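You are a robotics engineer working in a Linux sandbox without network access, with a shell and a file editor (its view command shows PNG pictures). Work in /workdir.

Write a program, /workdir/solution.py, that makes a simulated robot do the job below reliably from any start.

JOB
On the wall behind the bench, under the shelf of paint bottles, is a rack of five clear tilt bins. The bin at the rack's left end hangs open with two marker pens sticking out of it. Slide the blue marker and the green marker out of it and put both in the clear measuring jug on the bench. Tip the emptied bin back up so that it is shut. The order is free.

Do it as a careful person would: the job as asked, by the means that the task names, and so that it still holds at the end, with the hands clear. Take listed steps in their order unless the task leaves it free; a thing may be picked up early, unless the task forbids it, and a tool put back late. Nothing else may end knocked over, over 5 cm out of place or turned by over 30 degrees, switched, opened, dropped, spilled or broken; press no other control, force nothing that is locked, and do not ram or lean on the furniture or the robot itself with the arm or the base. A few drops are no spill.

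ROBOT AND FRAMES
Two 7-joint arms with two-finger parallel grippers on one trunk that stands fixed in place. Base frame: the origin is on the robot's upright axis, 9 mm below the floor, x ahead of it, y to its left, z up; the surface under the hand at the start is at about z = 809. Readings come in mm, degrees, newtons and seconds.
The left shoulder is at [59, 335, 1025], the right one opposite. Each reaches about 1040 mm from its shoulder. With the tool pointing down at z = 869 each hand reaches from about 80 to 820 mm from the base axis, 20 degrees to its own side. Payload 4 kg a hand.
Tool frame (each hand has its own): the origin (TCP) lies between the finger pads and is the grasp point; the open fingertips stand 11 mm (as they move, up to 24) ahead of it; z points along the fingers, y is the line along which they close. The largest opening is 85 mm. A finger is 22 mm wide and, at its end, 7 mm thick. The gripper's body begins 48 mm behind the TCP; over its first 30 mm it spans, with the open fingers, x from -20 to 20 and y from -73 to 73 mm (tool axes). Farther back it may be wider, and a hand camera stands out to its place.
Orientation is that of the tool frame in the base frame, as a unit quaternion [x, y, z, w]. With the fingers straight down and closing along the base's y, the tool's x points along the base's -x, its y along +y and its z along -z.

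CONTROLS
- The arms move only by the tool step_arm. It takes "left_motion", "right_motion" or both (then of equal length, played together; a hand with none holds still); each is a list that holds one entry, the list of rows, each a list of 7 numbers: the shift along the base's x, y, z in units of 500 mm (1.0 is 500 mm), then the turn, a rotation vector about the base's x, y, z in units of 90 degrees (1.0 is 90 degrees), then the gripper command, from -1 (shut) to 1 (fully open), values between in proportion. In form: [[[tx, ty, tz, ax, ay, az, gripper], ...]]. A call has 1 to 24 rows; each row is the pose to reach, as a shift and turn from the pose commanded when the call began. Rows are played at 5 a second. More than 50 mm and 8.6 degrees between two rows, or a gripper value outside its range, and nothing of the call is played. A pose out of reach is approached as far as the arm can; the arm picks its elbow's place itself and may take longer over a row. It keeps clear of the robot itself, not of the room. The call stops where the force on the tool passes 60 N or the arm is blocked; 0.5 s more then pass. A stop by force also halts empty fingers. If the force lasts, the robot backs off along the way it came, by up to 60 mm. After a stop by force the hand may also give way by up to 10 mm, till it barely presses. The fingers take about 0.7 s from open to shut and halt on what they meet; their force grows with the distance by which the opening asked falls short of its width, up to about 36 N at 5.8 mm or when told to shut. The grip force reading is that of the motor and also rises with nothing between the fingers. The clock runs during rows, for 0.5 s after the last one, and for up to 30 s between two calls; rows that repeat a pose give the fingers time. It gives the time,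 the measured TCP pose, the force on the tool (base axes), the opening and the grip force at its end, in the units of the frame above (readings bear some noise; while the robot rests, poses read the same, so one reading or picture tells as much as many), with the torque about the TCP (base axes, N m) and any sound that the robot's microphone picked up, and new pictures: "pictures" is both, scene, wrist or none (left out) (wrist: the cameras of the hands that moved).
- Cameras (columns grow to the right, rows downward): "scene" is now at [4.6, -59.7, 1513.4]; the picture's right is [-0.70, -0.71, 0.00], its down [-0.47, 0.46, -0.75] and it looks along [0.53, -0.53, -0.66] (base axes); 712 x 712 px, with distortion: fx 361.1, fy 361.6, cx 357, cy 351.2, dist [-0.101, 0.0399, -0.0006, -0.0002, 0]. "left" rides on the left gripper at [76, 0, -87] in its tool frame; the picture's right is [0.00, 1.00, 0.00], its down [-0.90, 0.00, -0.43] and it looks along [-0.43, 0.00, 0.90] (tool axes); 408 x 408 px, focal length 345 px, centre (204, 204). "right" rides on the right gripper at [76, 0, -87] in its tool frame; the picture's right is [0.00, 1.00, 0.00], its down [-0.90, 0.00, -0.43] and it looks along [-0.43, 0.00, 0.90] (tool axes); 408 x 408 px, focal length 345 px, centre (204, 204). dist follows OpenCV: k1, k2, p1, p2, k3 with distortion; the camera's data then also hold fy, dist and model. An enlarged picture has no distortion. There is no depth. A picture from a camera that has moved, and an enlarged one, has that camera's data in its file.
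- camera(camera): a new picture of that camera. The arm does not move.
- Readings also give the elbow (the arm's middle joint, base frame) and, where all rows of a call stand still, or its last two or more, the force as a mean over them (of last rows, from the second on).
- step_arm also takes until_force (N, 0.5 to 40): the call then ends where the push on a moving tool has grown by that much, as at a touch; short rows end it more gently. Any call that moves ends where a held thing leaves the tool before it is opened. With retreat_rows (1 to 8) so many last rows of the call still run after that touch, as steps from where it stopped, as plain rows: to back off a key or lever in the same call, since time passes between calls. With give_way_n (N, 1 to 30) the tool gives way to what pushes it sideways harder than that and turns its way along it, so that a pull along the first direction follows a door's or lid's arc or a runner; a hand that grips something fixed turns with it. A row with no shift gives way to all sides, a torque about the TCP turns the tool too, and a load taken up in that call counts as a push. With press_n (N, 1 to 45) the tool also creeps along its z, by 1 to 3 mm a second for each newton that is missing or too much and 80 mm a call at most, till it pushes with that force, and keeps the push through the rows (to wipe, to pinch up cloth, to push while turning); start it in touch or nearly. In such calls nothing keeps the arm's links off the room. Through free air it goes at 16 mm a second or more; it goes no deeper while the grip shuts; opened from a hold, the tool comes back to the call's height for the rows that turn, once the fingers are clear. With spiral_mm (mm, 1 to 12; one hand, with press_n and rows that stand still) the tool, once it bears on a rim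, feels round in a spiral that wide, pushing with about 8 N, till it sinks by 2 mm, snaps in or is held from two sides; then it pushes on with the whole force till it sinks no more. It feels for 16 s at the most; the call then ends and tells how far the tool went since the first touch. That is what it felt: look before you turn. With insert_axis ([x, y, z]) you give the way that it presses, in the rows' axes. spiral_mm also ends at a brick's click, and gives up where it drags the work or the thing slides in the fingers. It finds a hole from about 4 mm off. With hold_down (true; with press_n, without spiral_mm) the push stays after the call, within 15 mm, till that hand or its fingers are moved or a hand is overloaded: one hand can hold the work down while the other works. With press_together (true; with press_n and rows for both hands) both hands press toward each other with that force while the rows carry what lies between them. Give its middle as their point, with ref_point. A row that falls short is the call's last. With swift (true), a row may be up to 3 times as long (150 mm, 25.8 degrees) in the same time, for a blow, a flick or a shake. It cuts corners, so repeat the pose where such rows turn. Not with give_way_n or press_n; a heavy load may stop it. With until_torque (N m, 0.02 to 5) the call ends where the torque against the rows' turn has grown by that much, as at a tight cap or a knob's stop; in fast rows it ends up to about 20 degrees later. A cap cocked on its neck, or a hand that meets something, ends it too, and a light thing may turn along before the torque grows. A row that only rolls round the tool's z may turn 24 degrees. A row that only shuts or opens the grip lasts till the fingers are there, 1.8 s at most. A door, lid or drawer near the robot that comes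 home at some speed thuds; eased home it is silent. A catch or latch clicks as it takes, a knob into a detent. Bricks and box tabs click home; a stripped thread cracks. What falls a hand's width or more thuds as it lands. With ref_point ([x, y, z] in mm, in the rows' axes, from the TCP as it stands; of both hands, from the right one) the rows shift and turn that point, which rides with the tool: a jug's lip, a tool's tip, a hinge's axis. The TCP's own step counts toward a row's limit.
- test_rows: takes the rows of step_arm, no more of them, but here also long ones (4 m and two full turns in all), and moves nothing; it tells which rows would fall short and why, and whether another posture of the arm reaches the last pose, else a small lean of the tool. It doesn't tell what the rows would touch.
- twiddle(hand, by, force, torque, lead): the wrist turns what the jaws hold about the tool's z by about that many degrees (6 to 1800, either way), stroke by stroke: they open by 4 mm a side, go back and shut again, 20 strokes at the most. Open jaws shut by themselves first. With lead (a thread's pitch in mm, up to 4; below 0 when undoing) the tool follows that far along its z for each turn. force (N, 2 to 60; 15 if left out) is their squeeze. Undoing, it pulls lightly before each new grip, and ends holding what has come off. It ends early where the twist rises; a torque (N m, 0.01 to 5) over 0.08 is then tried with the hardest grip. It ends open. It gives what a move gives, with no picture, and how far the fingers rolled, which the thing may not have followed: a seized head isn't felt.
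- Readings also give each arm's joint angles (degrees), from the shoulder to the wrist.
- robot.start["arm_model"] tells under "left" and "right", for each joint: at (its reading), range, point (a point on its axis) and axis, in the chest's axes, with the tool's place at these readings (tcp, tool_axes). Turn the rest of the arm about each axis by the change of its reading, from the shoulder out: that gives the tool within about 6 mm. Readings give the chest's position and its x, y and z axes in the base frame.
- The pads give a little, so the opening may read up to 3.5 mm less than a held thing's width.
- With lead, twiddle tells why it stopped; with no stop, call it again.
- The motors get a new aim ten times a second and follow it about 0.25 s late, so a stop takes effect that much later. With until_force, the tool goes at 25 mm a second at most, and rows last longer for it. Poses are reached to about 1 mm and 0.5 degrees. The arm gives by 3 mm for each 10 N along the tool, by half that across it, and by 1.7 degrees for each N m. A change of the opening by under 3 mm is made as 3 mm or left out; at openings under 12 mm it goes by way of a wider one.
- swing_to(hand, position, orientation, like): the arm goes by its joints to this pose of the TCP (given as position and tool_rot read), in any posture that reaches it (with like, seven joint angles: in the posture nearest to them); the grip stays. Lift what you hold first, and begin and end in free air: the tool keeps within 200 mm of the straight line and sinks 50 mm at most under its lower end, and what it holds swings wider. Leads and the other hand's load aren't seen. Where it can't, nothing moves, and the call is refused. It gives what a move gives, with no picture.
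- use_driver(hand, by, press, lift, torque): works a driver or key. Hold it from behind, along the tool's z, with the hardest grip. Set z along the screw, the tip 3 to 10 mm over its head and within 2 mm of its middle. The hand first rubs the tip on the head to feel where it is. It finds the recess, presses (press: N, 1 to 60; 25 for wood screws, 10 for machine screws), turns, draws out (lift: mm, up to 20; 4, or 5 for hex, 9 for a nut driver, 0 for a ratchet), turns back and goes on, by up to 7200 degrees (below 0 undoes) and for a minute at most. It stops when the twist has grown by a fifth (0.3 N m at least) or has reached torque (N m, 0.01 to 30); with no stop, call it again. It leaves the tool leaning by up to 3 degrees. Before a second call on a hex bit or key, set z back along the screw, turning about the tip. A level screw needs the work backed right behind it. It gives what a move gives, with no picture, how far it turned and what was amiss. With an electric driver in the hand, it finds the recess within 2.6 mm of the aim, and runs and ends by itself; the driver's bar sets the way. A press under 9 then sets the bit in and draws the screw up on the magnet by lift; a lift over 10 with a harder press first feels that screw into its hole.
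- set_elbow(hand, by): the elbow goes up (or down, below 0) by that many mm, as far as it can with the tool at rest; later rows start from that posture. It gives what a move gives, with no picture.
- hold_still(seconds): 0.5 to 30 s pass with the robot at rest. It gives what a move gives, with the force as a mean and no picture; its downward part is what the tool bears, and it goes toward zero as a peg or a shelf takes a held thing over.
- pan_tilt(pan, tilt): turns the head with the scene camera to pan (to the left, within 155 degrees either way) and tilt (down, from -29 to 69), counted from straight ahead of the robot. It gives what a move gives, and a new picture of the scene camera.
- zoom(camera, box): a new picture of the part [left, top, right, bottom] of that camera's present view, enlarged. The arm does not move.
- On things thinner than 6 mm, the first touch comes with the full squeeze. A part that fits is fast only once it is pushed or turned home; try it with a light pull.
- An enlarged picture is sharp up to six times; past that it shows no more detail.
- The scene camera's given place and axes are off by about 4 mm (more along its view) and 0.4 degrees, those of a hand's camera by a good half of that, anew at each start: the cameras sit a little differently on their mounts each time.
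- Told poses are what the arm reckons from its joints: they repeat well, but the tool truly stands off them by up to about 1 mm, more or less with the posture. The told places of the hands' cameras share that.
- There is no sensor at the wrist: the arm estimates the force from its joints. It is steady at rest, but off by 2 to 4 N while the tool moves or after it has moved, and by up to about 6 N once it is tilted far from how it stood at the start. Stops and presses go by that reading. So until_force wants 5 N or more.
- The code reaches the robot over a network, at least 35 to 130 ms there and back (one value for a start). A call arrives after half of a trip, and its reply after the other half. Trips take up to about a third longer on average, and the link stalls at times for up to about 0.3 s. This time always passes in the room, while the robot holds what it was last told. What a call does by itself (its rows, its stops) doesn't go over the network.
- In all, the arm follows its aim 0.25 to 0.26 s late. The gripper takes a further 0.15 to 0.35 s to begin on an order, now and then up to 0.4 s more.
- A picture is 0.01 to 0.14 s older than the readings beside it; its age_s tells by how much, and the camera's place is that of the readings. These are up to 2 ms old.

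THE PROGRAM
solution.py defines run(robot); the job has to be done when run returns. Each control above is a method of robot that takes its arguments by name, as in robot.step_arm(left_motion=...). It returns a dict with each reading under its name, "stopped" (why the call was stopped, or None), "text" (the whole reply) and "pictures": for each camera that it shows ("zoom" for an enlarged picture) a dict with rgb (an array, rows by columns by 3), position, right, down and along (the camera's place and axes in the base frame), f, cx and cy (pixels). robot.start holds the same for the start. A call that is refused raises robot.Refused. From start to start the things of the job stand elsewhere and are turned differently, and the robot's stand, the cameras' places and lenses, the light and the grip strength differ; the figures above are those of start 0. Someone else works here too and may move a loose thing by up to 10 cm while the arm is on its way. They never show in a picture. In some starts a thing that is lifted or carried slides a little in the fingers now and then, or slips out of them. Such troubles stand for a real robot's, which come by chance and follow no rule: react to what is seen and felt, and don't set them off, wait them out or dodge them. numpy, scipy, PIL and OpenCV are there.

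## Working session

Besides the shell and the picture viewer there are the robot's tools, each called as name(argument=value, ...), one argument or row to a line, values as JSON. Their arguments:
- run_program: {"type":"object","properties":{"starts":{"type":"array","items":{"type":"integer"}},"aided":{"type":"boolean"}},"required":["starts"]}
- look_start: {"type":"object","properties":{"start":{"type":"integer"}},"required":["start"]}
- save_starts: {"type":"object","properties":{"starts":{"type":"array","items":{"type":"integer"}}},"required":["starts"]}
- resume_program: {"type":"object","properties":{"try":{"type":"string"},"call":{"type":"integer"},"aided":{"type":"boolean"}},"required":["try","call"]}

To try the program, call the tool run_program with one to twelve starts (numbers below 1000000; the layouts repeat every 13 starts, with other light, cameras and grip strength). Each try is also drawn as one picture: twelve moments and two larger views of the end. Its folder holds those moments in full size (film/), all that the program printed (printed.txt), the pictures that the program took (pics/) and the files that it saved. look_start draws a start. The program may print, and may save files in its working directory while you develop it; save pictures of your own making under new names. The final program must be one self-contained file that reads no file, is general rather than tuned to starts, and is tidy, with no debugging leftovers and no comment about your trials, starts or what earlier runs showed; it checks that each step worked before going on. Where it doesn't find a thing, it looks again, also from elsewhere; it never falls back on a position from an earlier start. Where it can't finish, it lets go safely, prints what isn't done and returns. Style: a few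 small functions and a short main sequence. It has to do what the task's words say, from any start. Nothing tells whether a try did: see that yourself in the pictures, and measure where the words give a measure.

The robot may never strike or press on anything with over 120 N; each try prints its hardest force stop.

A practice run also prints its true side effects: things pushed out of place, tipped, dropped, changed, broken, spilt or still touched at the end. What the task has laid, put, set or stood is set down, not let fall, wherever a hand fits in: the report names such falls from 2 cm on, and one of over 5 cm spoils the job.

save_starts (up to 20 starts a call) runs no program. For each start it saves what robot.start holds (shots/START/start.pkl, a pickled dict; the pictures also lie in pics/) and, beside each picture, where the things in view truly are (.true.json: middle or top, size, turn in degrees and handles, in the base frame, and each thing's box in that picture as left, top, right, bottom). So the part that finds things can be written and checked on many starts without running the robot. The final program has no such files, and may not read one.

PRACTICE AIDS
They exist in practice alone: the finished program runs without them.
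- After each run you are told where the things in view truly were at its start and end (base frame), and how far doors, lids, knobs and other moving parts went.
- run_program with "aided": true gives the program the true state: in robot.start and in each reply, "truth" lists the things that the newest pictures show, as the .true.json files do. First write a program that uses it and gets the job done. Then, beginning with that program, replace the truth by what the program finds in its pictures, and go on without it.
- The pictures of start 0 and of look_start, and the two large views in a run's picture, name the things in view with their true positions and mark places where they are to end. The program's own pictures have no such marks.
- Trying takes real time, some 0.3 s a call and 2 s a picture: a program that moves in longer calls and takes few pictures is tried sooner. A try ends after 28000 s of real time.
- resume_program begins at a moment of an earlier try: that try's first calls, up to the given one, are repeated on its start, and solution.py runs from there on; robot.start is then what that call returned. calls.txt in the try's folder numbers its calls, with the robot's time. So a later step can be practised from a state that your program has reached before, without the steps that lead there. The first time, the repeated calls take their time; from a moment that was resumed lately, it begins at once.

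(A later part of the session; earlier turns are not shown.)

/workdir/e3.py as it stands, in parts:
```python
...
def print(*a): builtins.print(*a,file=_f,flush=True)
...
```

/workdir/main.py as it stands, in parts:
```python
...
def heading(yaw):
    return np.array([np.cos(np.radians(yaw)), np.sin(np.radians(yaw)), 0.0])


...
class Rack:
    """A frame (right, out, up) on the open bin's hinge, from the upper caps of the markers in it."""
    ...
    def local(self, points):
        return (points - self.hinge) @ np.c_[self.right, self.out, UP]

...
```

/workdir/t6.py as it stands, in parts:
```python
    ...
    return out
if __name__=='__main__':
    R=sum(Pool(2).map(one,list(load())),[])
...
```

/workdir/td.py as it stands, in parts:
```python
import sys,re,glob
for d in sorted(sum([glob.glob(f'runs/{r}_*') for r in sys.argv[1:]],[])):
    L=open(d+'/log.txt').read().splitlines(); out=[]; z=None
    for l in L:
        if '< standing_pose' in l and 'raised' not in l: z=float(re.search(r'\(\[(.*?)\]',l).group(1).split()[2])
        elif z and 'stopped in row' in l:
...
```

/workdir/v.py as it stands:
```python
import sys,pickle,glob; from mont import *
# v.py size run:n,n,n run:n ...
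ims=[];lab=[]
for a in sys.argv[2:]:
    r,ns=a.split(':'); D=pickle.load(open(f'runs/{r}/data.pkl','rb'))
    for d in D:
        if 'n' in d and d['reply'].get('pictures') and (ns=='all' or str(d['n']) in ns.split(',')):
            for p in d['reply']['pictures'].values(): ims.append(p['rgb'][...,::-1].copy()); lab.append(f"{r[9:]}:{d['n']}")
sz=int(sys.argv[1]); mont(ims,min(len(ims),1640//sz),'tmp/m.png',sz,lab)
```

run_program(
  starts=[34,36,37,39,40,41,42,43],
  aided=true,
)

```text
start 34: the program ran to its end; ended at 143 s after 101 calls; force stops 0; side effects: marker was dropped, not set down; picture: runs/017_start34/film.png
truly, at the start (base frame, mm): marker pen middle [830.0, 377.0, 1173.0], turned 2.0 degrees; measuring jug middle [445.0, 328.0, 877.0], turned 116.0 degrees; marker pen middle [832.0, 327.0, 1173.0], turned 2.0 degrees; first confetti bin middle [867.0, 353.0, 1152.0], turned to 38.0 degrees (shut 0.0, open 38.0); battery pack middle [519.0, -358.0, 835.0], turned -78.0 degrees; drying cabinet door middle [627.0, 242.0, 925.0], turned to 0.0 degrees (shut 0.0, open 115.0); filled resin mold middle [415.0, -222.0, 810.0], turned -4.0 degrees; wet watercolor card middle [403.0, 168.0, 805.0], turned -88.0 degrees; misprinted card middle [393.0, 508.0, 805.0], turned -88.0 degrees; filled resin mold middle [412.0, -122.0, 810.0], turned 1.0 degrees; striped paper sheet middle [331.0, -584.0, 805.0], its own corners [[226.0, -652.0, 804.0], [426.0, -667.0, 805.0], [437.0, -517.0, 805.0], [237.0, -502.0, 804.0]], 100% lying open; kraft gift bag middle [582.0, -617.0, 895.0]; drying cabinet start key middle [638.0, 58.0, 904.0], slid to -0.0 (shut 0.0, open 4.0); wrapped mug blank middle [388.0, 678.0, 852.0], turned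 -88.0 degrees
truly, at the end (base frame, mm): marker pen middle [445.0, 314.0, 873.0], turned 118.0 degrees; measuring jug middle [446.0, 328.0, 877.0], turned 116.0 degrees; marker pen middle [456.0, 285.0, 882.0], turned 40.0 degrees; first confetti bin middle [895.0, 353.0, 1146.0], turned to -0.0 degrees (shut 0.0, open 38.0); glitter jar middle [892.0, 356.0, 1389.0], turned -103.0 degrees; first mica bin middle [899.0, 229.0, 1146.0], turned to -0.0 degrees (shut 0.0, open 38.0); glitter jar middle [893.0, 293.0, 1389.0], turned -108.0 degrees; mica jar middle [907.0, 254.0, 1137.0], turned -105.0 degrees; mica jar middle [908.0, 204.0, 1137.0], turned -91.0 degrees; glitter jar middle [897.0, 230.0, 1389.0], turned -100.0 degrees; acrylic paint bottle middle [889.0, 462.0, 1414.0], turned -87.0 degrees; acrylic paint bottle middle [887.0, 507.0, 1414.0], turned -76.0 degrees; glitter jar middle [898.0, 169.0, 1389.0], turned -93.0 degrees; battery pack middle [519.0, -358.0, 835.0], turned -78.0 degrees; flock jar middle [911.0, 129.0, 1137.0], turned -96.0 degrees; drying cabinet door middle [627.0, 242.0, 925.0], turned to 0.0 degrees (shut 0.0, open 115.0)
truly, parts that move: first confetti bin turns from 0 (shut) to 38 (open) degrees: 38 at the start, -0 to 38 on the way, -0 at the end; drying cabinet door turns from 0 (shut) to 115 (open) degrees: 0 at the start, 0 to 0 on the way, 0 at the end; drying cabinet start key slides from 0 (shut) to 4 (open) mm: -0 at the start, -0 to -0 on the way, -0 at the end; first mica bin turns from 0 (shut) to 38 (open) degrees: -0 at the start, -0 to -0 on the way, -0 at the end; first flock bin turns from 0 (shut) to 38 (open) degrees: -0 at the start, -0 to -0 on the way, -0 at the end; mug press clamp lever turns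 from 0 (shut) to 50 (open) degrees: 0 at the start, 0 to 0 on the way, 0 at the end; mug press power switch turns from 0 (shut) to 40 (open) degrees: -0 at the start, -0 to -0 on the way, -0 at the end

start 36: the program ran to its end; ended at 135 s after 101 calls; force stops 0; side effects: marker was dropped, not set down; picture: runs/017_start36/film.png
truly, at the start (base frame, mm): marker pen middle [781.0, -94.0, 1173.0], turned 0.0 degrees; measuring jug middle [461.0, -150.0, 877.0], turned -169.0 degrees; marker pen middle [782.0, -144.0, 1173.0], turned 0.0 degrees; first confetti bin middle [817.0, -119.0, 1152.0], turned to 38.0 degrees (shut 0.0, open 38.0); drying cabinet door middle [575.0, -223.0, 925.0], turned to 0.0 degrees (shut 0.0, open 115.0); drying cabinet start key middle [582.0, -407.0, 904.0], slid to -0.0 (shut 0.0, open 4.0); drying cabinet middle [714.0, -257.0, 924.0], turned -90.0 degrees; wrapped mug blank middle [347.0, 219.0, 852.0], turned -90.0 degrees; misprinted card middle [346.0, 349.0, 805.0], turned -90.0 degrees; first flock bin middle [847.0, -369.0, 1146.0], turned to -0.0 degrees (shut 0.0, open 38.0); flock jar middle [856.0, -343.0, 1137.0], turned -97.0 degrees; first mica bin middle [846.0, -244.0, 1146.0], turned to -0.0 degrees (shut 0.0, open 38.0); wet watercolor card middle [349.0, -291.0, 805.0], turned -90.0 degrees; heat press heat dial middle [630.0, 450.0, 902.0], turned to 0.0 degrees (shut 0.0, open 180.0); flock jar middle [856.0, -393.0, 1137.0], turned -110.0 degrees; mica jar middle [855.0, -268.0, 1137.0], turned -93.0 degrees
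truly, at the end (base frame, mm): marker pen middle [457.0, -149.0, 877.0], turned -19.0 degrees; measuring jug middle [461.0, -150.0, 877.0], turned -169.0 degrees; marker pen middle [473.0, -138.0, 874.0], turned 125.0 degrees; first confetti bin middle [845.0, -119.0, 1146.0], turned to -0.0 degrees (shut 0.0, open 38.0); glitter jar middle [843.0, -116.0, 1389.0], turned -105.0 degrees; first mica bin middle [846.0, -244.0, 1146.0], turned to -0.0 degrees (shut 0.0, open 38.0); mica jar middle [855.0, -218.0, 1137.0], turned -106.0 degrees; glitter jar middle [842.0, -179.0, 1389.0], turned -110.0 degrees; mica jar middle [855.0, -268.0, 1137.0], turned -93.0 degrees; glitter jar middle [845.0, -242.0, 1389.0], turned -101.0 degrees; acrylic paint bottle middle [843.0, -10.0, 1414.0], turned -89.0 degrees; acrylic paint bottle middle [842.0, 35.0, 1414.0], turned -78.0 degrees; glitter jar middle [844.0, -303.0, 1389.0], turned -94.0 degrees; flock jar middle [856.0, -343.0, 1137.0], turned -97.0 degrees; drying cabinet door middle [575.0, -223.0, 925.0], turned to 0.0 degrees (shut 0.0, open 115.0); acrylic paint bottle middle [842.0, 81.0, 1414.0], turned -95.0 degrees
truly, parts that move: first confetti bin turns from 0 (shut) to 38 (open) degrees: 38 at the start, -0 to 38 on the way, -0 at the end; drying cabinet door turns from 0 (shut) to 115 (open) degrees: 0 at the start, 0 to 0 on the way, 0 at the end; drying cabinet start key slides from 0 (shut) to 4 (open) mm: -0 at the start, -0 to -0 on the way, -0 at the end; first flock bin turns from 0 (shut) to 38 (open) degrees: -0 at the start, -0 to -0 on the way, -0 at the end; first mica bin turns from 0 (shut) to 38 (open) degrees: -0 at the start, -0 to -0 on the way, -0 at the end; heat press heat dial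 turns from 0 (shut) to 180 (open) degrees: 0 at the start, 0 to 0 on the way, 0 at the end; first sand bin turns from 0 (shut) to 38 (open) degrees: -0 at the start, -0 to -0 on the way, -0 at the end; mug press clamp lever turns from 0 (shut) to 50 (open) degrees: 0 at the start, 0 to 0 on the way, 0 at the end

start 37: the program ran to its end; ended at 161 s after 114 calls; force stops 0; side effects: none; picture: runs/017_start37/film.png
truly, at the start (base frame, mm): marker pen middle [856.0, 59.0, 1166.0], turned 2.0 degrees; measuring jug middle [533.0, 43.0, 870.0], turned 106.0 degrees; marker pen middle [857.0, 9.0, 1166.0], turned 2.0 degrees; first confetti bin middle [892.0, 35.0, 1145.0], turned to 38.0 degrees (shut 0.0, open 38.0); wrapped mug blank middle [414.0, 360.0, 845.0], turned -88.0 degrees; filled resin mold middle [437.0, -439.0, 803.0], turned 1.0 degrees; misprinted card middle [418.0, 190.0, 798.0], turned -88.0 degrees; misprinted card middle [409.0, 490.0, 798.0], turned -88.0 degrees; drying cabinet start key middle [663.0, -259.0, 897.0], slid to -0.0 (shut 0.0, open 4.0); wet watercolor card middle [429.0, -150.0, 798.0], turned -88.0 degrees; filled resin mold middle [440.0, -539.0, 803.0], turned -5.0 degrees; drying cabinet door middle [653.0, -76.0, 918.0], turned to 0.0 degrees (shut 0.0, open 115.0)
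truly, at the end (base frame, mm): marker pen middle [532.0, 31.0, 866.0], turned 17.0 degrees; measuring jug middle [533.0, 43.0, 870.0], turned 106.0 degrees; marker pen middle [526.0, 9.0, 873.0], turned 43.0 degrees; first confetti bin middle [920.0, 35.0, 1139.0], turned to -0.0 degrees (shut 0.0, open 38.0); glitter jar middle [918.0, 38.0, 1382.0], turned -103.0 degrees; mica jar middle [932.0, -64.0, 1130.0], turned -105.0 degrees; glitter jar middle [918.0, -25.0, 1382.0], turned -109.0 degrees; first mica bin middle [924.0, -89.0, 1139.0], turned to -0.0 degrees (shut 0.0, open 38.0); acrylic paint bottle middle [915.0, 144.0, 1407.0], turned -88.0 degrees; mica jar middle [934.0, -114.0, 1130.0], turned -91.0 degrees; glitter jar middle [923.0, -88.0, 1382.0], turned -100.0 degrees; acrylic paint bottle middle [913.0, 189.0, 1407.0], turned -76.0 degrees; glitter jar middle [923.0, -149.0, 1382.0], turned -93.0 degrees; acrylic paint bottle middle [912.0, 235.0, 1407.0], turned -94.0 degrees; flock jar middle [936.0, -189.0, 1130.0], turned -96.0 degrees; drying cabinet door middle [653.0, -76.0, 918.0], turned to 0.0 degrees (shut 0.0, open 115.0)
truly, parts that move: first confetti bin turns from 0 (shut) to 38 (open) degrees: 38 at the start, -0 to 38 on the way, -0 at the end; drying cabinet start key slides from 0 (shut) to 4 (open) mm: -0 at the start, -0 to -0 on the way, -0 at the end; drying cabinet door turns from 0 (shut) to 115 (open) degrees: 0 at the start, 0 to 0 on the way, 0 at the end; first mica bin turns from 0 (shut) to 38 (open) degrees: -0 at the start, -0 to -0 on the way, -0 at the end; first flock bin turns from 0 (shut) to 38 (open) degrees: -0 at the start, -0 to -0 on the way, -0 at the end; mug press clamp lever turns from 0 (shut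) to 50 (open) degrees: 0 at the start, 0 to 0 on the way, 0 at the end; mug press power switch turns from 0 (shut) to 40 (open) degrees: -0 at the start, -0 to -0 on the way, -0 at the end

start 39: the program ran to its end; ended at 116 s after 84 calls; force stops 0; side effects: marker was dropped, not set down; picture: runs/017_start39/film.png
truly, at the start (base frame, mm): marker pen middle [847.0, 176.0, 1164.0], turned -5.0 degrees; measuring jug middle [513.0, 225.0, 868.0], turned -103.0 degrees; marker pen middle [843.0, 126.0, 1164.0], turned -5.0 degrees; first confetti bin middle [880.0, 148.0, 1143.0], turned to 38.0 degrees (shut 0.0, open 38.0); resin lamp start key middle [719.0, -380.0, 889.0], slid to -0.0 (shut 0.0, open 4.0); misprinted card middle [428.0, 359.0, 796.0], turned -95.0 degrees; drying cabinet start key middle [618.0, -117.0, 895.0], slid to -0.0 (shut 0.0, open 4.0); filled resin mold middle [363.0, -368.0, 801.0], turned -11.0 degrees; battery pack middle [451.0, -517.0, 826.0], turned -85.0 degrees; filled resin mold middle [372.0, -269.0, 801.0], turned -6.0 degrees; wrapped mug blank middle [444.0, 528.0, 843.0], turned -95.0 degrees; first chalk bin middle [864.0, -353.0, 1137.0], turned to -0.0 degrees (shut 0.0, open 38.0); chalk jar middle [870.0, -379.0, 1128.0], turned -89.0 degrees; chalk jar middle [875.0, -329.0, 1128.0], turned -71.0 degrees; resin lamp middle [752.0, -343.0, 840.0], turned -95.0 degrees; resin lamp tray middle [723.0, -340.0, 820.0], slid to 0.0 (shut 0.0, open 105.0)
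truly, at the end (base frame, mm): marker pen middle [514.0, 248.0, 864.0], turned -20.0 degrees; measuring jug middle [512.0, 225.0, 868.0], turned -102.0 degrees; marker pen middle [505.0, 229.0, 867.0], turned -10.0 degrees; first confetti bin middle [908.0, 145.0, 1137.0], turned to -0.0 degrees (shut 0.0, open 38.0); glitter jar middle [906.0, 148.0, 1380.0], turned -110.0 degrees; mica jar middle [908.0, 45.0, 1128.0], turned -112.0 degrees; first mica bin middle [897.0, 21.0, 1137.0], turned to -0.0 degrees (shut 0.0, open 38.0); glitter jar middle [899.0, 85.0, 1380.0], turned -115.0 degrees; mica jar middle [904.0, -5.0, 1128.0], turned -98.0 degrees; glitter jar middle [896.0, 22.0, 1380.0], turned -107.0 degrees; acrylic paint bottle middle [916.0, 253.0, 1405.0], turned -94.0 degrees; acrylic paint bottle middle [919.0, 298.0, 1405.0], turned -83.0 degrees; glitter jar middle [889.0, -38.0, 1380.0], turned -99.0 degrees; flock jar middle [897.0, -80.0, 1128.0], turned -103.0 degrees; acrylic paint bottle middle [924.0, 344.0, 1405.0], turned -101.0 degrees; drying cabinet door middle [629.0, 67.0, 916.0], turned to 0.0 degrees (shut 0.0, open 115.0)
truly, parts that move: first confetti bin turns from 0 (shut) to 38 (open) degrees: 38 at the start, -0 to 38 on the way, -0 at the end; resin lamp start key slides from 0 (shut) to 4 (open) mm: -0 at the start, -0 to -0 on the way, -0 at the end; drying cabinet start key slides from 0 (shut) to 4 (open) mm: -0 at the start, -0 to -0 on the way, -0 at the end; first chalk bin turns from 0 (shut) to 38 (open) degrees: -0 at the start, -0 to -0 on the way, -0 at the end; resin lamp tray slides from 0 (shut) to 105 (open) mm: 0 at the start, 0 to 0 on the way, 0 at the end; first sand bin turns from 0 (shut) to 38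 (open) degrees: -0 at the start, -0 to -0 on the way, -0 at the end; first mica bin turns from 0 (shut) to 38 (open) degrees: -0 at the start, -0 to -0 on the way, -0 at the end; first flock bin turns from 0 (shut) to 38 (open) degrees: -0 at the start, -0 to -0 on the way, -0 at the end

start 40: the program ran to its end; ended at 298 s after 261 calls; force stops 0; side effects: none; picture: runs/017_start40/film.png
truly, at the start (base frame, mm): marker pen middle [704.0, 270.0, 1163.0], turned 6.0 degrees; measuring jug middle [344.0, 193.0, 867.0], turned -18.0 degrees; marker pen middle [709.0, 220.0, 1163.0], turned 6.0 degrees; first confetti bin middle [742.0, 249.0, 1142.0], turned to 38.0 degrees (shut 0.0, open 38.0); mug press clamp lever middle [630.0, 464.0, 969.0], turned to 0.0 degrees (shut 0.0, open 50.0); filled resin mold middle [333.0, -356.0, 800.0], turned 0.0 degrees; drying cabinet door middle [511.0, 121.0, 915.0], turned to 0.0 degrees (shut 0.0, open 115.0); filled resin mold middle [322.0, -257.0, 800.0], turned 5.0 degrees; battery pack middle [447.0, -485.0, 825.0], turned -74.0 degrees; misprinted card middle [258.0, 370.0, 795.0], turned -84.0 degrees; wrapped mug blank middle [241.0, 539.0, 842.0], turned -84.0 degrees; mug press power switch middle [630.0, 419.0, 851.0], turned to -0.0 degrees (shut 0.0, open 40.0); resin lamp start key middle [684.0, -300.0, 888.0], slid to -0.0 (shut 0.0, open 4.0); drying cabinet start key middle [535.0, -61.0, 894.0], slid to -0.0 (shut 0.0, open 4.0); mug press middle [618.0, 538.0, 854.0], turned -84.0 degrees; resin lamp tray middle [680.0, -260.0, 818.0], slid to 0.0 (shut 0.0, open 105.0)
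truly, at the end (base frame, mm): marker pen middle [306.0, 194.0, 868.0], turned -137.0 degrees; measuring jug middle [336.0, 189.0, 867.0], turned -17.0 degrees; marker pen middle [323.0, 184.0, 864.0], turned 41.0 degrees; first confetti bin middle [770.0, 252.0, 1136.0], turned to -0.0 degrees (shut 0.0, open 38.0); glitter jar middle [767.0, 254.0, 1379.0], turned -99.0 degrees; mica jar middle [789.0, 153.0, 1127.0], turned -101.0 degrees; first mica bin middle [783.0, 127.0, 1136.0], turned to -0.0 degrees (shut 0.0, open 38.0); glitter jar middle [772.0, 191.0, 1379.0], turned -104.0 degrees; mica jar middle [794.0, 103.0, 1127.0], turned -87.0 degrees; glitter jar middle [781.0, 129.0, 1379.0], turned -96.0 degrees; acrylic paint bottle middle [757.0, 360.0, 1404.0], turned -83.0 degrees; acrylic paint bottle middle [751.0, 404.0, 1404.0], turned -72.0 degrees; glitter jar middle [786.0, 68.0, 1379.0], turned -88.0 degrees; flock jar middle [802.0, 29.0, 1127.0], turned -92.0 degrees; acrylic paint bottle middle [747.0, 450.0, 1404.0], turned -90.0 degrees; drying cabinet door middle [511.0, 122.0, 915.0], turned to 0.0 degrees (shut 0.0, open 115.0)
truly, parts that move: first confetti bin turns from 0 (shut) to 38 (open) degrees: 38 at the start, -0 to 38 on the way, -0 at the end; mug press clamp lever turns from 0 (shut) to 50 (open) degrees: 0 at the start, 0 to 0 on the way, 0 at the end; drying cabinet door turns from 0 (shut) to 115 (open) degrees: 0 at the start, 0 to 0 on the way, 0 at the end; mug press power switch turns from 0 (shut) to 40 (open) degrees: -0 at the start, -0 to -0 on the way, -0 at the end; resin lamp start key slides from 0 (shut) to 4 (open) mm: -0 at the start, -0 to -0 on the way, -0 at the end; drying cabinet start key slides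 from 0 (shut) to 4 (open) mm: -0 at the start, -0 to -0 on the way, -0 at the end; resin lamp tray slides from 0 (shut) to 105 (open) mm: 0 at the start, 0 to 0 on the way, 0 at the end; heat press heat dial turns from 0 (shut) to 180 (open) degrees: 0 at the start, 0 to 0 on the way, 0 at the end

start 41: the program ran to its end; ended at 127 s after 113 calls; force stops 0; side effects: marker was dropped, not set down; picture: runs/017_start41/film.png
truly, at the start (base frame, mm): marker pen middle [857.0, -336.0, 1159.0], turned -4.0 degrees; measuring jug middle [515.0, -335.0, 863.0], turned -5.0 degrees; marker pen middle [854.0, -386.0, 1159.0], turned -4.0 degrees; first confetti bin middle [891.0, -364.0, 1138.0], turned to 38.0 degrees (shut 0.0, open 38.0); drying cabinet door middle [642.0, -449.0, 911.0], turned to 0.0 degrees (shut 0.0, open 115.0); coaster blank middle [470.0, 318.0, 792.0], turned -7.0 degrees; coaster blank middle [481.0, 468.0, 792.0], turned -3.0 degrees; misprinted card middle [436.0, -160.0, 791.0], turned -94.0 degrees; wet watercolor card middle [411.0, -500.0, 791.0], turned -94.0 degrees; misprinted card middle [457.0, 139.0, 791.0], turned -94.0 degrees; drying cabinet start key middle [634.0, -633.0, 890.0], slid to -0.0 (shut 0.0, open 4.0); mug press clamp lever middle [819.0, -133.0, 965.0], turned to 0.0 degrees (shut 0.0, open 50.0); drying cabinet middle [778.0, -493.0, 910.0], turned -94.0 degrees; first mica bin middle [910.0, -490.0, 1132.0], turned to -0.0 degrees (shut 0.0, open 38.0); mica jar middle [921.0, -466.0, 1123.0], turned -111.0 degrees; mug press power switch middle [811.0, -177.0, 847.0], turned to -0.0 degrees (shut 0.0, open 40.0)
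truly, at the end (base frame, mm): marker pen middle [496.0, -337.0, 859.0], turned 137.0 degrees; measuring jug middle [514.0, -336.0, 863.0], turned -6.0 degrees; marker pen middle [338.0, -640.0, 798.0], turned -13.0 degrees; first confetti bin middle [919.0, -366.0, 1132.0], turned to -0.0 degrees (shut 0.0, open 38.0); glitter jar middle [917.0, -363.0, 1375.0], turned -109.0 degrees; mica jar middle [921.0, -466.0, 1123.0], turned -111.0 degrees; first mica bin middle [910.0, -490.0, 1132.0], turned to -0.0 degrees (shut 0.0, open 38.0); glitter jar middle [911.0, -426.0, 1375.0], turned -114.0 degrees; mica jar middle [917.0, -516.0, 1123.0], turned -97.0 degrees; glitter jar middle [909.0, -489.0, 1375.0], turned -106.0 degrees; acrylic paint bottle middle [925.0, -257.0, 1400.0], turned -93.0 degrees; acrylic paint bottle middle [927.0, -213.0, 1400.0], turned -82.0 degrees; glitter jar middle [903.0, -550.0, 1375.0], turned -98.0 degrees; flock jar middle [912.0, -591.0, 1123.0], turned -102.0 degrees; drying cabinet door middle [642.0, -449.0, 911.0], turned to -0.0 degrees (shut 0.0, open 115.0); acrylic paint bottle middle [931.0, -166.0, 1400.0], turned -100.0 degrees
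truly, parts that move: first confetti bin turns from 0 (shut) to 38 (open) degrees: 38 at the start, -0 to 38 on the way, -0 at the end; drying cabinet door turns from 0 (shut) to 115 (open) degrees: 0 at the start, 0 to 0 on the way, -0 at the end; drying cabinet start key slides from 0 (shut) to 4 (open) mm: -0 at the start, -0 to -0 on the way, -0 at the end; mug press clamp lever turns from 0 (shut) to 50 (open) degrees: 0 at the start, 0 to 0 on the way, 0 at the end; first mica bin turns from 0 (shut) to 38 (open) degrees: -0 at the start, -0 to -0 on the way, -0 at the end; mug press power switch turns from 0 (shut) to 40 (open) degrees: -0 at the start, -0 to -0 on the way, -0 at the end; first flock bin turns from 0 (shut) to 38 (open) degrees: -0 at the start, -0 to -0 on the way, -0 at the end
Not done: the green marker is not in the jug.

start 42: the program ran to its end; ended at 369 s after 272 calls; force stops 0; side effects: marker is still touched; picture: runs/017_start42/film.png
truly, at the start (base frame, mm): marker pen middle [854.0, -93.0, 1165.0], turned 3.0 degrees; measuring jug middle [469.0, -152.0, 869.0], turned 75.0 degrees; marker pen middle [857.0, -143.0, 1165.0], turned 3.0 degrees; first confetti bin middle [891.0, -116.0, 1144.0], turned to 38.0 degrees (shut 0.0, open 38.0); wrapped mug blank middle [404.0, 196.0, 844.0], turned -87.0 degrees; misprinted card middle [396.0, 326.0, 797.0], turned -87.0 degrees; wet watercolor card middle [433.0, -313.0, 797.0], turned -87.0 degrees; drying cabinet door middle [655.0, -233.0, 917.0], turned to 0.0 degrees (shut 0.0, open 115.0); coaster blank middle [385.0, 505.0, 798.0], turned 1.0 degrees; drying cabinet start key middle [671.0, -417.0, 896.0], slid to -0.0 (shut 0.0,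 open 4.0); heat press heat dial middle [674.0, 442.0, 894.0], turned to 0.0 degrees (shut 0.0, open 180.0); filled resin mold middle [450.0, -603.0, 802.0], turned 3.0 degrees
truly, at the end (base frame, mm): marker pen middle [619.0, -220.0, 804.0], turned 168.0 degrees; measuring jug middle [467.0, -152.0, 869.0], turned 77.0 degrees; marker pen middle [479.0, -188.0, 1060.0], turned -168.0 degrees; first confetti bin middle [891.0, -116.0, 1144.0], turned to 38.0 degrees (shut 0.0, open 38.0); drying cabinet door middle [655.0, -233.0, 917.0], turned to -0.0 degrees (shut 0.0, open 115.0); wet watercolor card middle [432.0, -314.0, 797.0], turned -86.0 degrees; drying cabinet start key middle [671.0, -417.0, 896.0], slid to -0.0 (shut 0.0, open 4.0); misprinted card middle [413.0, 26.0, 797.0], turned -87.0 degrees; drying cabinet middle [795.0, -260.0, 916.0], turned -87.0 degrees
truly, parts that move: first confetti bin turns from 0 (shut) to 38 (open) degrees: 38 at the start, 38 to 38 on the way, 38 at the end; drying cabinet door turns from 0 (shut) to 115 (open) degrees: 0 at the start, 0 to 0 on the way, -0 at the end; drying cabinet start key slides from 0 (shut) to 4 (open) mm: -0 at the start, -0 to -0 on the way, -0 at the end; heat press heat dial turns from 0 (shut) to 180 (open) degrees: 0 at the start, 0 to 0 on the way, 0 at the end; first mica bin turns from 0 (shut) to 38 (open) degrees: -0 at the start, -0 to -0 on the way, -0 at the end; first flock bin turns from 0 (shut) to 38 (open) degrees: -0 at the start, -0 to -0 on the way, -0 at the end; mug press clamp lever turns from 0 (shut) to 50 (open) degrees: 0 at the start, 0 to 0 on the way, 0 at the end; mug press power switch turns from 0 (shut) to 40 (open) degrees: -0 at the start, -0 to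 -0 on the way, -0 at the end
Stopped: the marker does not go down into the jug.
Not done: the blue marker is not in the jug.
Not done: the green marker is not in the jug.
Not done: the bin is not shut.

start 43: the program ran to its end; ended at 154 s after 139 calls; force stops 0; side effects: none; picture: runs/017_start43/film.png
truly, at the start (base frame, mm): marker pen middle [826.0, -517.0, 1167.0], turned 3.0 degrees; measuring jug middle [473.0, -552.0, 870.0], turned 122.0 degrees; marker pen middle [828.0, -567.0, 1166.0], turned 3.0 degrees; first confetti bin middle [863.0, -540.0, 1146.0], turned to 38.0 degrees (shut 0.0, open 38.0); heat press top platen middle [651.0, 189.0, 901.0], turned to -0.8 degrees (shut 0.0, open 62.0); wrapped mug blank middle [377.0, -226.0, 846.0], turned -87.0 degrees; misprinted card middle [385.0, -395.0, 799.0], turned -87.0 degrees; heat press heat dial middle [649.0, 19.0, 896.0], turned to 0.0 degrees (shut 0.0, open 180.0); coaster blank middle [352.0, 234.0, 800.0], turned 4.0 degrees; heat press middle [702.0, 145.0, 863.0], turned -87.0 degrees; coaster blank middle [360.0, 84.0, 800.0], turned 1.0 degrees; heat press power switch middle [734.0, 44.0, 892.0], turned to -0.0 degrees (shut 0.0, open 40.0); misprinted card middle [369.0, -96.0, 799.0], turned -87.0 degrees; mug press clamp lever middle [762.0, -320.0, 973.0], turned to 0.0 degrees (shut 0.0, open 50.0)
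truly, at the end (base frame, mm): marker pen middle [468.0, -557.0, 871.0], turned -179.0 degrees; measuring jug middle [472.0, -552.0, 870.0], turned 122.0 degrees; marker pen middle [598.0, -572.0, 806.0], turned 2.0 degrees; first confetti bin middle [891.0, -539.0, 1140.0], turned to -0.0 degrees (shut 0.0, open 38.0); glitter jar middle [888.0, -537.0, 1383.0], turned -102.0 degrees; mica jar middle [905.0, -638.0, 1130.0], turned -104.0 degrees; glitter jar middle [890.0, -599.0, 1383.0], turned -107.0 degrees; first mica bin middle [897.0, -664.0, 1140.0], turned to -0.0 degrees (shut 0.0, open 38.0); heat press top platen middle [651.0, 189.0, 901.0], turned to -0.8 degrees (shut 0.0, open 62.0); mica jar middle [908.0, -688.0, 1130.0], turned -90.0 degrees; glitter jar middle [896.0, -662.0, 1383.0], turned -99.0 degrees; acrylic paint bottle middle [883.0, -430.0, 1408.0], turned -86.0 degrees; acrylic paint bottle middle [879.0, -386.0, 1408.0], turned -75.0 degrees; glitter jar middle [898.0, -723.0, 1383.0], turned -91.0 degrees; acrylic paint bottle middle [877.0, -339.0, 1408.0], turned -92.0 degrees; flock jar middle [911.0, -763.0, 1130.0], turned -95.0 degrees
truly, parts that move: first confetti bin turns from 0 (shut) to 38 (open) degrees: 38 at the start, -0 to 38 on the way, -0 at the end; heat press top platen turns from 0 (shut) to 62 (open) degrees: -0.8 at the start, -0.8 to -0.8 on the way, -0.8 at the end; heat press heat dial turns from 0 (shut) to 180 (open) degrees: 0 at the start, 0 to 0 on the way, 0 at the end; heat press power switch turns from 0 (shut) to 40 (open) degrees: -0 at the start, -0 to -0 on the way, -0 at the end; mug press clamp lever turns from 0 (shut) to 50 (open) degrees: 0 at the start, 0 to 0 on the way, 0 at the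 end; first mica bin turns from 0 (shut) to 38 (open) degrees: -0 at the start, -0 to -0 on the way, -0 at the end; first flock bin turns from 0 (shut) to 38 (open) degrees: -0 at the start, -0 to -0 on the way, -0 at the end; drying cabinet door turns from 0 (shut) to 115 (open) degrees: 0 at the start, 0 to 0 on the way, -0 at the end
Not done: the green marker is not in the jug.
```

```bash
cd /workdir && cat > lg.py <<'E'
import sys,re,glob,numpy as np
from main import *
def rk(d):
    l=[l for l in open(d+'/log.txt') if '< find_rack' in l][0]; m=re.search(r'Rack\(\[(.*?)\],(.*?)\)',l)
    r=Rack.__new__(Rack); r.hinge=np.array(m.group(1).split(),float); r.yaw=float(m.group(2)); r.right,r.out=heading(r.yaw-90),-heading(r.yaw); return r
if __name__=='__main__':
  for d in sorted(sum([glob.glob(f'runs/{r}') for r in sys.argv[1:]],[])):
    r=rk(d); print('==',d[5:],'yaw',r.yaw); z=None; n=0
    loc=lambda l:[r.local(np.array(x.split(),float)).round().astype(int).tolist() for x in re.findall(r'\[([-0-9. ]+)\]',l)]
    for l in open(d+'/log.txt'):
        l=l.rstrip()
        if l[0].isdigit(): n=l.split()[0]
        if l.startswith('drop at'): print(l)
        elif '< find_fallen' in l: print(' ',n,'fallen',loc(l))
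        elif '< find_jug' in l: print(' ',n,'jug',loc(l))
        elif '< grasp_fallen' in l: print(' ',n,'grasp',re.findall(r'tool\(.*?\)',l))
        elif '< standing_pose' in l and 'raised' not in l: z=float(re.search(r'\(\[(.*?)\]',l).group(1).split()[2]); t=re.findall(r'tool\(.*?\)',l)
        elif z and re.match(r'\d+ step_arm . (19|20) ',l): print(' ',n,'stand',t,round(float(re.search(r'\[(.*?)\]',l).group(1).split()[2])-z,1),'stopped' in l); z=None
        elif re.search(r'raised|move_marker|put_back|REFUSED|left the tool|swing_to',l) and int(n)>5: print(' ',n,re.sub(r'\[[-0-9. ,]+\]','',l)[:110])
E
python3 lg.py '017_*'
```

```text
== 017_start34 yaw 3.3
  11 jug [[15, 419, -304]]
drop at row 5
  21   < take raised Slipped()
  55 fallen [[-17, 51, -57], [-31, 175, -57]]
  56 grasp ['tool(-3,50)']
  67 stand ['tool(23,-14)'] -2.8 True
  76   < move_marker ['blue'] True
drop at row 8
  87   < stand_in_jug raised Slipped()
  93   < move_marker ['green'] True
== 017_start36 yaw 0.1
  12 jug [[28, 345, -304]]
drop at row 6
  22   < take raised Slipped()
  56 fallen [[0, 266, -56], [-10, 142, -56]]
  57 grasp ['tool(5,50)']
  67 stand ['tool(60,-17)'] -0.8 True
  76   < move_marker ['blue'] True
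drop at row 11
  87   < stand_in_jug raised Slipped()
  93   < move_marker ['green'] True
== 017_start37 yaw 3.2
  12 jug [[-14, 363, -304]]
drop at row 2
  22   < take raised Slipped()
  51 stand ['tool(3,32)'] 3.7 True
  60   < move_marker ['blue'] True
drop at row 2
  70   < take raised Slipped()
  97 stand ['tool(3,32)'] 0.9 True
  106   < move_marker ['green'] True
== 017_start39 yaw -6.8
  12 jug [[-47, 381, -304]]
drop at row 5
  22   < take raised Slipped()
  30   < move_marker ['blue'] True
drop at row 1
  40   < take raised Slipped()
  67 stand ['tool(-7,32)'] 1.1 True
  76   < move_marker ['green'] True
== 017_start40 yaw 5.1
  12 jug [[9, 421, -304]]
drop at row 4
  22   < take raised Slipped()
  56 fallen [[-24, 198, -63], [-27, 69, -65]]
  57 grasp ['tool(6,49)']
  61   < take raised Slipped()
  93 fallen [[-27, 73, -59], [-24, 199, -61]]
  94 grasp ['tool(6,51)']
  99 99 step_arm l 8 113.1  J  F  gap 0.0  stopped in row 4 (left hand): the held thing left the tool; the commande
  100   < take raised Slipped()
  132 fallen [[-27, 218, -56], [-30, 92, -58]]
  133 grasp ['tool(6,49)']
  138   < take raised Slipped()
  170 fallen [[46, 88, -56], [46, 213, -56]]
  171 grasp ['tool(5,50)']
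  182 stand ['tool(35,-14)'] 0.5 True
  191   < move_marker ['blue'] True
drop at row 6
  201   < take raised Slipped()
  233 fallen [[23, 145, -56], [25, 270, -56]]
  234 grasp ['tool(6,50)']
  244 stand ['tool(35,-17)'] 0.9 True
  253   < move_marker ['green'] True
== 017_start41 yaw -5.2
  11 jug [[2, 402, -304]]
drop at row 8
  22   < stand_in_jug raised Slipped()
  30   < move_marker ['blue'] True
drop at row 7
  41   < stand_in_jug raised Slipped()
  93 fallen []
  93   < move_marker ['green'] False
== 017_start42 yaw 4.1
  12 jug [[19, 433, -304]]
drop at row 8
  23   < stand_in_jug raised Slipped()
  57 fallen [[144, 301, -293], [27, 266, -293]]
  58 grasp ['tool(78,50)']
  62   < take raised Slipped()
  94 fallen [[144, 301, -293], [26, 266, -294]]
  95 grasp ['tool(77,49)']
  99   < take raised Slipped()
  131 fallen [[27, 267, -291], [144, 301, -294]]
  132 grasp ['tool(78,51)']
  136   < take raised Slipped()
  138 138 swing_to r 0 182.5  J  F  gap 85.3
  169 fallen [[27, 267, -288], [142, 302, -289]]
  170 grasp ['tool(78,50)']
  174   < take raised Slipped()
  186   < move_marker ['blue'] False
drop at row 6
  196   < take raised Slipped()
  232 fallen [[118, 398, -289], [233, 354, -291]]
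  234 234 swing_to REFUSED it found no way there; nothing moved
  235 grasp ['tool(-65,-26)']
  247 stand ['tool(94,-91)'] 102.3 True
  254 stand ['tool(94,-91)'] 103.2 True
  261 stand ['tool(94,-91)'] 33.9 True
  268 stand ['tool(94,-91)'] 33.5 True
  269   < stand_in_jug raised Failed('the marker does not go down into the jug')
  272 272 swing_to REFUSED it found no way there; nothing moved
  272   < put_back [] None
  272   < move_marker raised Failed('the marker does not go down into the jug')
== 017_start43 yaw 2.5
  11 jug [[10, 383, -304]]
drop at row 4
  21   < take raised Slipped()
  55 fallen [[-27, 47, -58], [-24, 173, -59]]
  56 grasp ['tool(4,50)']
  67 stand ['tool(2,-14)'] -3.4 True
  76   < move_marker ['blue'] True
drop at row 7
  87   < stand_in_jug raised Slipped()
  119 fallen [[-41, 270, -289], [81, 270, -291]]
  119 grasp []
  119   < move_marker ['green'] False
```

```bash
cd /workdir && sh() { grep -E "^($2) " runs/$1/log.txt | grep -v camera| cut -c1-200; }; sh 017_start40 '5[7-9]|6[01]|9[4-9]|13[3-8]|17[1-5]|23[4-8]'; grep -E "grasp_fallen|< take \[" runs/017_start40/log.txt; echo; sh 017_start42 '5[89]|6[012]|23[3-9]|24[0-9]|26[6-9]|27[0-2]';  grep -E "grasp_fallen|< take \[" runs/017_start42/log.txt; python3 v.py 408 017_start42:55,57,230,232,241,243,250,257 017_start43:117,119 017_start41:77,89
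```

```text
57 test_rows every row is in reach
58 step_arm l 3 67.1 [ 450.5  247.6 1184.1] J [-29 -23 -36 113  -2  38 -15] F [-0.9, -0.8, 1.2] gap 40.0  
59 step_arm l 17 74.1 [ 533.2  254.6 1057.1] J [-84 -13 -91 123  10   8 -29] F [-1.5, -0.9, 1.2] gap 40.3  stopped in row 17 (left hand): the force on the tool changed by as much as was asked; the com
60 step_arm l 1 74.9 [ 531.4  255.1 1058.2] J [-82 -13 -90 124  10   8 -29] F [-1.8, 0.1, 1.2] gap 40.0  
61 step_arm l 8 77.0 [ 450.4  247.7 1183.6] J [-28 -23 -36 113   0  38 -17] F [-0.3, 0.0, 0.6] gap 40.0  
94 test_rows every row is in reach
95 step_arm l 3 102.5 [ 453.   247.  1185.3] J [-33 -25 -37 114  -7  36 -10] F [-0.5, -0.4, 2.4] gap 40.3  
96 step_arm l 17 109.6 [ 534.3  254.  1057. ] J [-84 -14 -90 124   0   6 -19] F [-2.2, -0.8, 3.7] gap 40.3  stopped in row 17 (left hand): the force on the tool changed by as much as was asked; the co
97 step_arm l 1 110.4 [ 532.3  253.3 1057.7] J [-82 -15 -89 125   0   5 -19] F [-2.0, -1.3, 1.5] gap 40.3  
98 step_arm l 2 111.8 [ 532.1  253.3 1058.2] J [-82 -15 -89 125   0   5 -19] F [-1.1, -0.9, 1.8] gap 17.7  
99 step_arm l 8 113.1 [ 495.1  250.3 1118.5] J [-48 -18 -55 121  -1  19 -17] F [-1.8, -0.2, -0.5] gap 0.0  stopped in row 4 (left hand): the held thing left the tool; the commanded pose is now the mea
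133 test_rows every row is in reach
134 step_arm l 3 142.0 [ 454.2  250.3 1190.5] J [-35 -25 -38 112  -8  39  -8] F [-1.7, -2.3, 1.8] gap 40.0  
135 step_arm l 16 148.9 [ 519.3  256.9 1057.2] J [-76 -14 -82 125   0   8 -18] F [-2.8, -1.2, 3.8] gap 40.0  stopped in row 16 (left hand): the force on the tool changed by as much as was asked; the c
136 step_arm l 1 149.7 [ 517.3  256.5 1058. ] J [-75 -15 -81 125  -1   8 -19] F [-2.3, -1.2, 1.1] gap 40.0  
137 step_arm l 2 151.3 [ 517.3  256.5 1058.1] J [-75 -15 -81 125  -1   8 -19] F [-1.3, -1.4, 1.4] gap 0.0  
138 step_arm l 8 153.4 [ 453.4  250.7 1191.6] J [-33 -24 -37 111  -7  39 -10] F [-0.7, 0.8, 1.1] gap 0.0  
171 test_rows every row is in reach
172 step_arm l 3 178.1 [ 460.   177.8 1190.4] J [-25 -18 -49 108  16  40 -41] F [-1.4, -1.4, 1.5] gap 39.7  
173 step_arm l 16 185.1 [ 529.   184.2 1057.1] J [-82 -17 -99 120  26  12 -53] F [-1.6, -1.3, 2.4] gap 39.7  stopped in row 16 (left hand): the force on the tool changed by as much as was asked; the c
174 step_arm l 1 185.9 [ 527.9  184.9 1058.1] J [-81 -17 -99 120  26  12 -53] F [-1.6, -0.9, 1.0] gap 39.7  
175 step_arm l 2 187.4 [ 527.9  185.  1058.2] J [-81 -17 -99 120  26  12 -53] F [-1.6, -0.9, 1.4] gap 18.0  
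234 test_rows every row is in reach
235 step_arm l 3 254.0 [ 457.9  199.1 1189.7] J [-17 -17 -42 109  21  42 -45] F [-1.9, -1.8, 1.0] gap 40.0  
236 step_arm l 15 260.1 [ 474.3  200.2 1051. ] J [-57 -15 -80 128  44  15 -74] F [-1.7, 0.8, 2.2] gap 40.0  
237 step_arm l 2 261.7 [ 474.2  200.  1051. ] J [-57 -15 -80 128  44  15 -74] F [-1.3, 1.1, 2.6] gap 17.7  
238 step_arm l 8 263.8 [ 458.   198.7 1190.1] J [-15 -16 -41 109  23  42 -47] F [-1.9, -1.5, -0.2] gap 17.7  
  < grasp_fallen [] ([ 540.9  255.5 1043.6], tool(6,49), [-90.6  -8.1 140. ], [ 691.6  272.4 1031.4])
  < grasp_fallen [] ([ 540.1  255.  1045.8], tool(6,51), [-87.1  -7.8 140. ], [ 688.2  271.3 1037.7])
  < grasp_fallen [] ([ 521.3  256.6 1051.1], tool(6,49), [-67.5  -6.1 140. ], [ 668.3  272.6 1038.7])
  < grasp_fallen [] ([ 531.9  184.5 1050.4], tool(5,50), [-71.3  -6.4 140. ], [ 678.9  196.9 1040.9])
  < take [] [ 83.8   1.1 127.3]
  < grasp_fallen [] ([ 473.6  199.8 1050.3], tool(6,50), [-14.9  -1.3 140. ], [ 620.3  215.6 1040.4])
  < take [] [ 86.3  -0.3 119.4]

58 test_rows every row is in reach
59 step_arm r 11 83.1 [ 604.3 -284.5 1120.2] J [-20  31   1  70 -49  88 104] F [1.3, -0.5, -1.4] gap 40.0  
60 step_arm r 24 89.5 [ 603.4 -286.3  987.6] J [-20  38   1  84 -52  75 120] F [-0.2, -1.1, -1.2] gap 40.0  stopped in row 15 (right hand): the force on the tool changed by as much as was asked; the c
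61 step_arm r 1 90.3 [ 603.  -285.9  988.4] J [-20  38   1  84 -52  76 120] F [-2.9, -1.8, -2.5] gap 40.0  
62 step_arm r 7 93.0 [ 604.9 -286.4 1120.6] J [-20  31   0  69 -49  89 104] F [1.8, -1.0, -0.7] gap 40.0  
233 test_rows right hand would fall short: row 1, 2 (row 1: joint 6 at its end (1 is at the shoulder); short by 7.0 mm and 8.0 degrees; another posture of the arm reaches the last pose)
234 swing_to REFUSED it found no way there; nothing moved
235 test_rows every row is in reach
236 step_arm r 13 278.1 [ 508.7 -263.6 1121. ] J [-27  33 -43  60  -2 100 -77] F [2.1, 0.7, 0.3] gap 40.0  
237 step_arm r 24 288.2 [ 509.4 -263.5  883.3] J [-30  45 -40  88   3  64 -70] F [1.2, 0.5, -2.4] gap 40.0  
238 step_arm r 6 291.2 [ 508.3 -263.9  823.6] J [-29  51 -38  91   6  56 -69] F [2.2, 0.1, -1.3] gap 40.0  
239 step_arm r 2 292.8 [ 508.2 -263.9  823.9] J [-29  51 -38  91   6  56 -69] F [1.2, 0.1, -0.3] gap 17.6  
240 step_arm r 15 296.6 [ 508.9 -263.7 1120.4] J [-28  33 -45  60  -2  99 -78] F [0.5, 0.7, -0.6] gap 17.6  
241 step_arm r 13 299.8 [ 394.6 -171.4 1207.1] J [-29 -19 -42  95  -7  67 -10] F [0.8, 0.8, 1.3] gap 17.6  
242 step_arm r 3 301.2 [ 394.9 -169.6 1126.5] J [-29 -19 -46 109  -7  53 -12] F [0.7, -1.1, 0.8] gap 17.6  
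244 test_rows right hand would fall short: row 1, 2 (row 1: joint 6 at its end (1 is at the shoulder); short by 39.0 mm and 64.0 degrees; no clear posture reaches the last pose from here; it does with
245 test_rows every row is in reach
246 step_arm r 21 306.9 [ 476.5 -182.1 1097.9] J [ 67  58  38  70  44 109  61] F [1.0, 3.8, 4.2] gap 17.6  
247 step_arm r 19 310.6 [ 476.7 -183.2 1030.4] J [ 65  64  35  71  40 107  54] F [1.7, 2.8, 3.4] gap 17.6  stopped in row 8 (right hand): the force on the tool changed by as much as was asked; the com
248 step_arm r 3 311.9 [ 477.3 -182.4 1097.9] J [ 67  59  39  70  43 109  62] F [0.1, 4.6, 0.9] gap 17.6  
249 step_arm r 21 316.7 [ 393.8 -170.4 1127.5] J [ 90 -16  35 111  37  65 -61] F [2.3, 1.0, 0.0] gap 17.6  
266 test_rows every row is in reach
267 step_arm r 21 357.0 [ 455.6 -181.9 1098.2] J [ 70  58  40  74  41 109  60] F [1.3, 2.5, 2.8] gap 17.6  
268 step_arm r 20 363.5 [ 456.1 -181.2  961.6] J [ 68  70  36  73  33 103  49] F [0.9, 3.7, 4.0] gap 17.6  stopped in row 16 (right hand): the force on the tool changed by as much as was asked; the co
269 step_arm r 6 365.3 [ 455.8 -183.  1099. ] J [ 70  57  40  74  42 108  60] F [0.2, 3.5, 3.4] gap 17.6  
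270 step_arm r 2 366.3 [ 455.9 -182.7 1119.9] J [ 70  56  40  73  43 110  62] F [2.0, 3.7, 2.0] gap 17.6  
271 step_arm r 24 368.8 [ 463.5 -195.  1119.3] J [ 65  82  99  53   3 117  89] F [3.0, 3.4, 3.9] gap 17.6  
272 swing_to REFUSED it found no way there; nothing moved
  < take [] [-50.   -0.1 123.8]
  < grasp_fallen [] ([ 604.  -286.2  818.2], tool(78,50), [  0.    0.  302.5], [ 635.2 -145.1  807.6])
  < grasp_fallen [] ([ 604.3 -286.1  818. ], tool(77,49), [  0.    0.  302.6], [ 635.7 -144.6  806.4])
  < grasp_fallen [] ([ 604.1 -286.7  816.8], tool(78,51), [  0.    0.  303.8], [ 634.8 -145.1  809.6])
  < grasp_fallen [] ([ 603.6 -285.2  821.6], tool(78,50), [  0.   0. 299.], [ 634.5 -145.3  812.2])
  < grasp_fallen [] ([ 508.9 -263.7  824.2], tool(-65,-26), [  0.    0.  296.5], [ 565.2 -385.1  808.8])
  < take [] [126.6  -0.5 -46.3]
```

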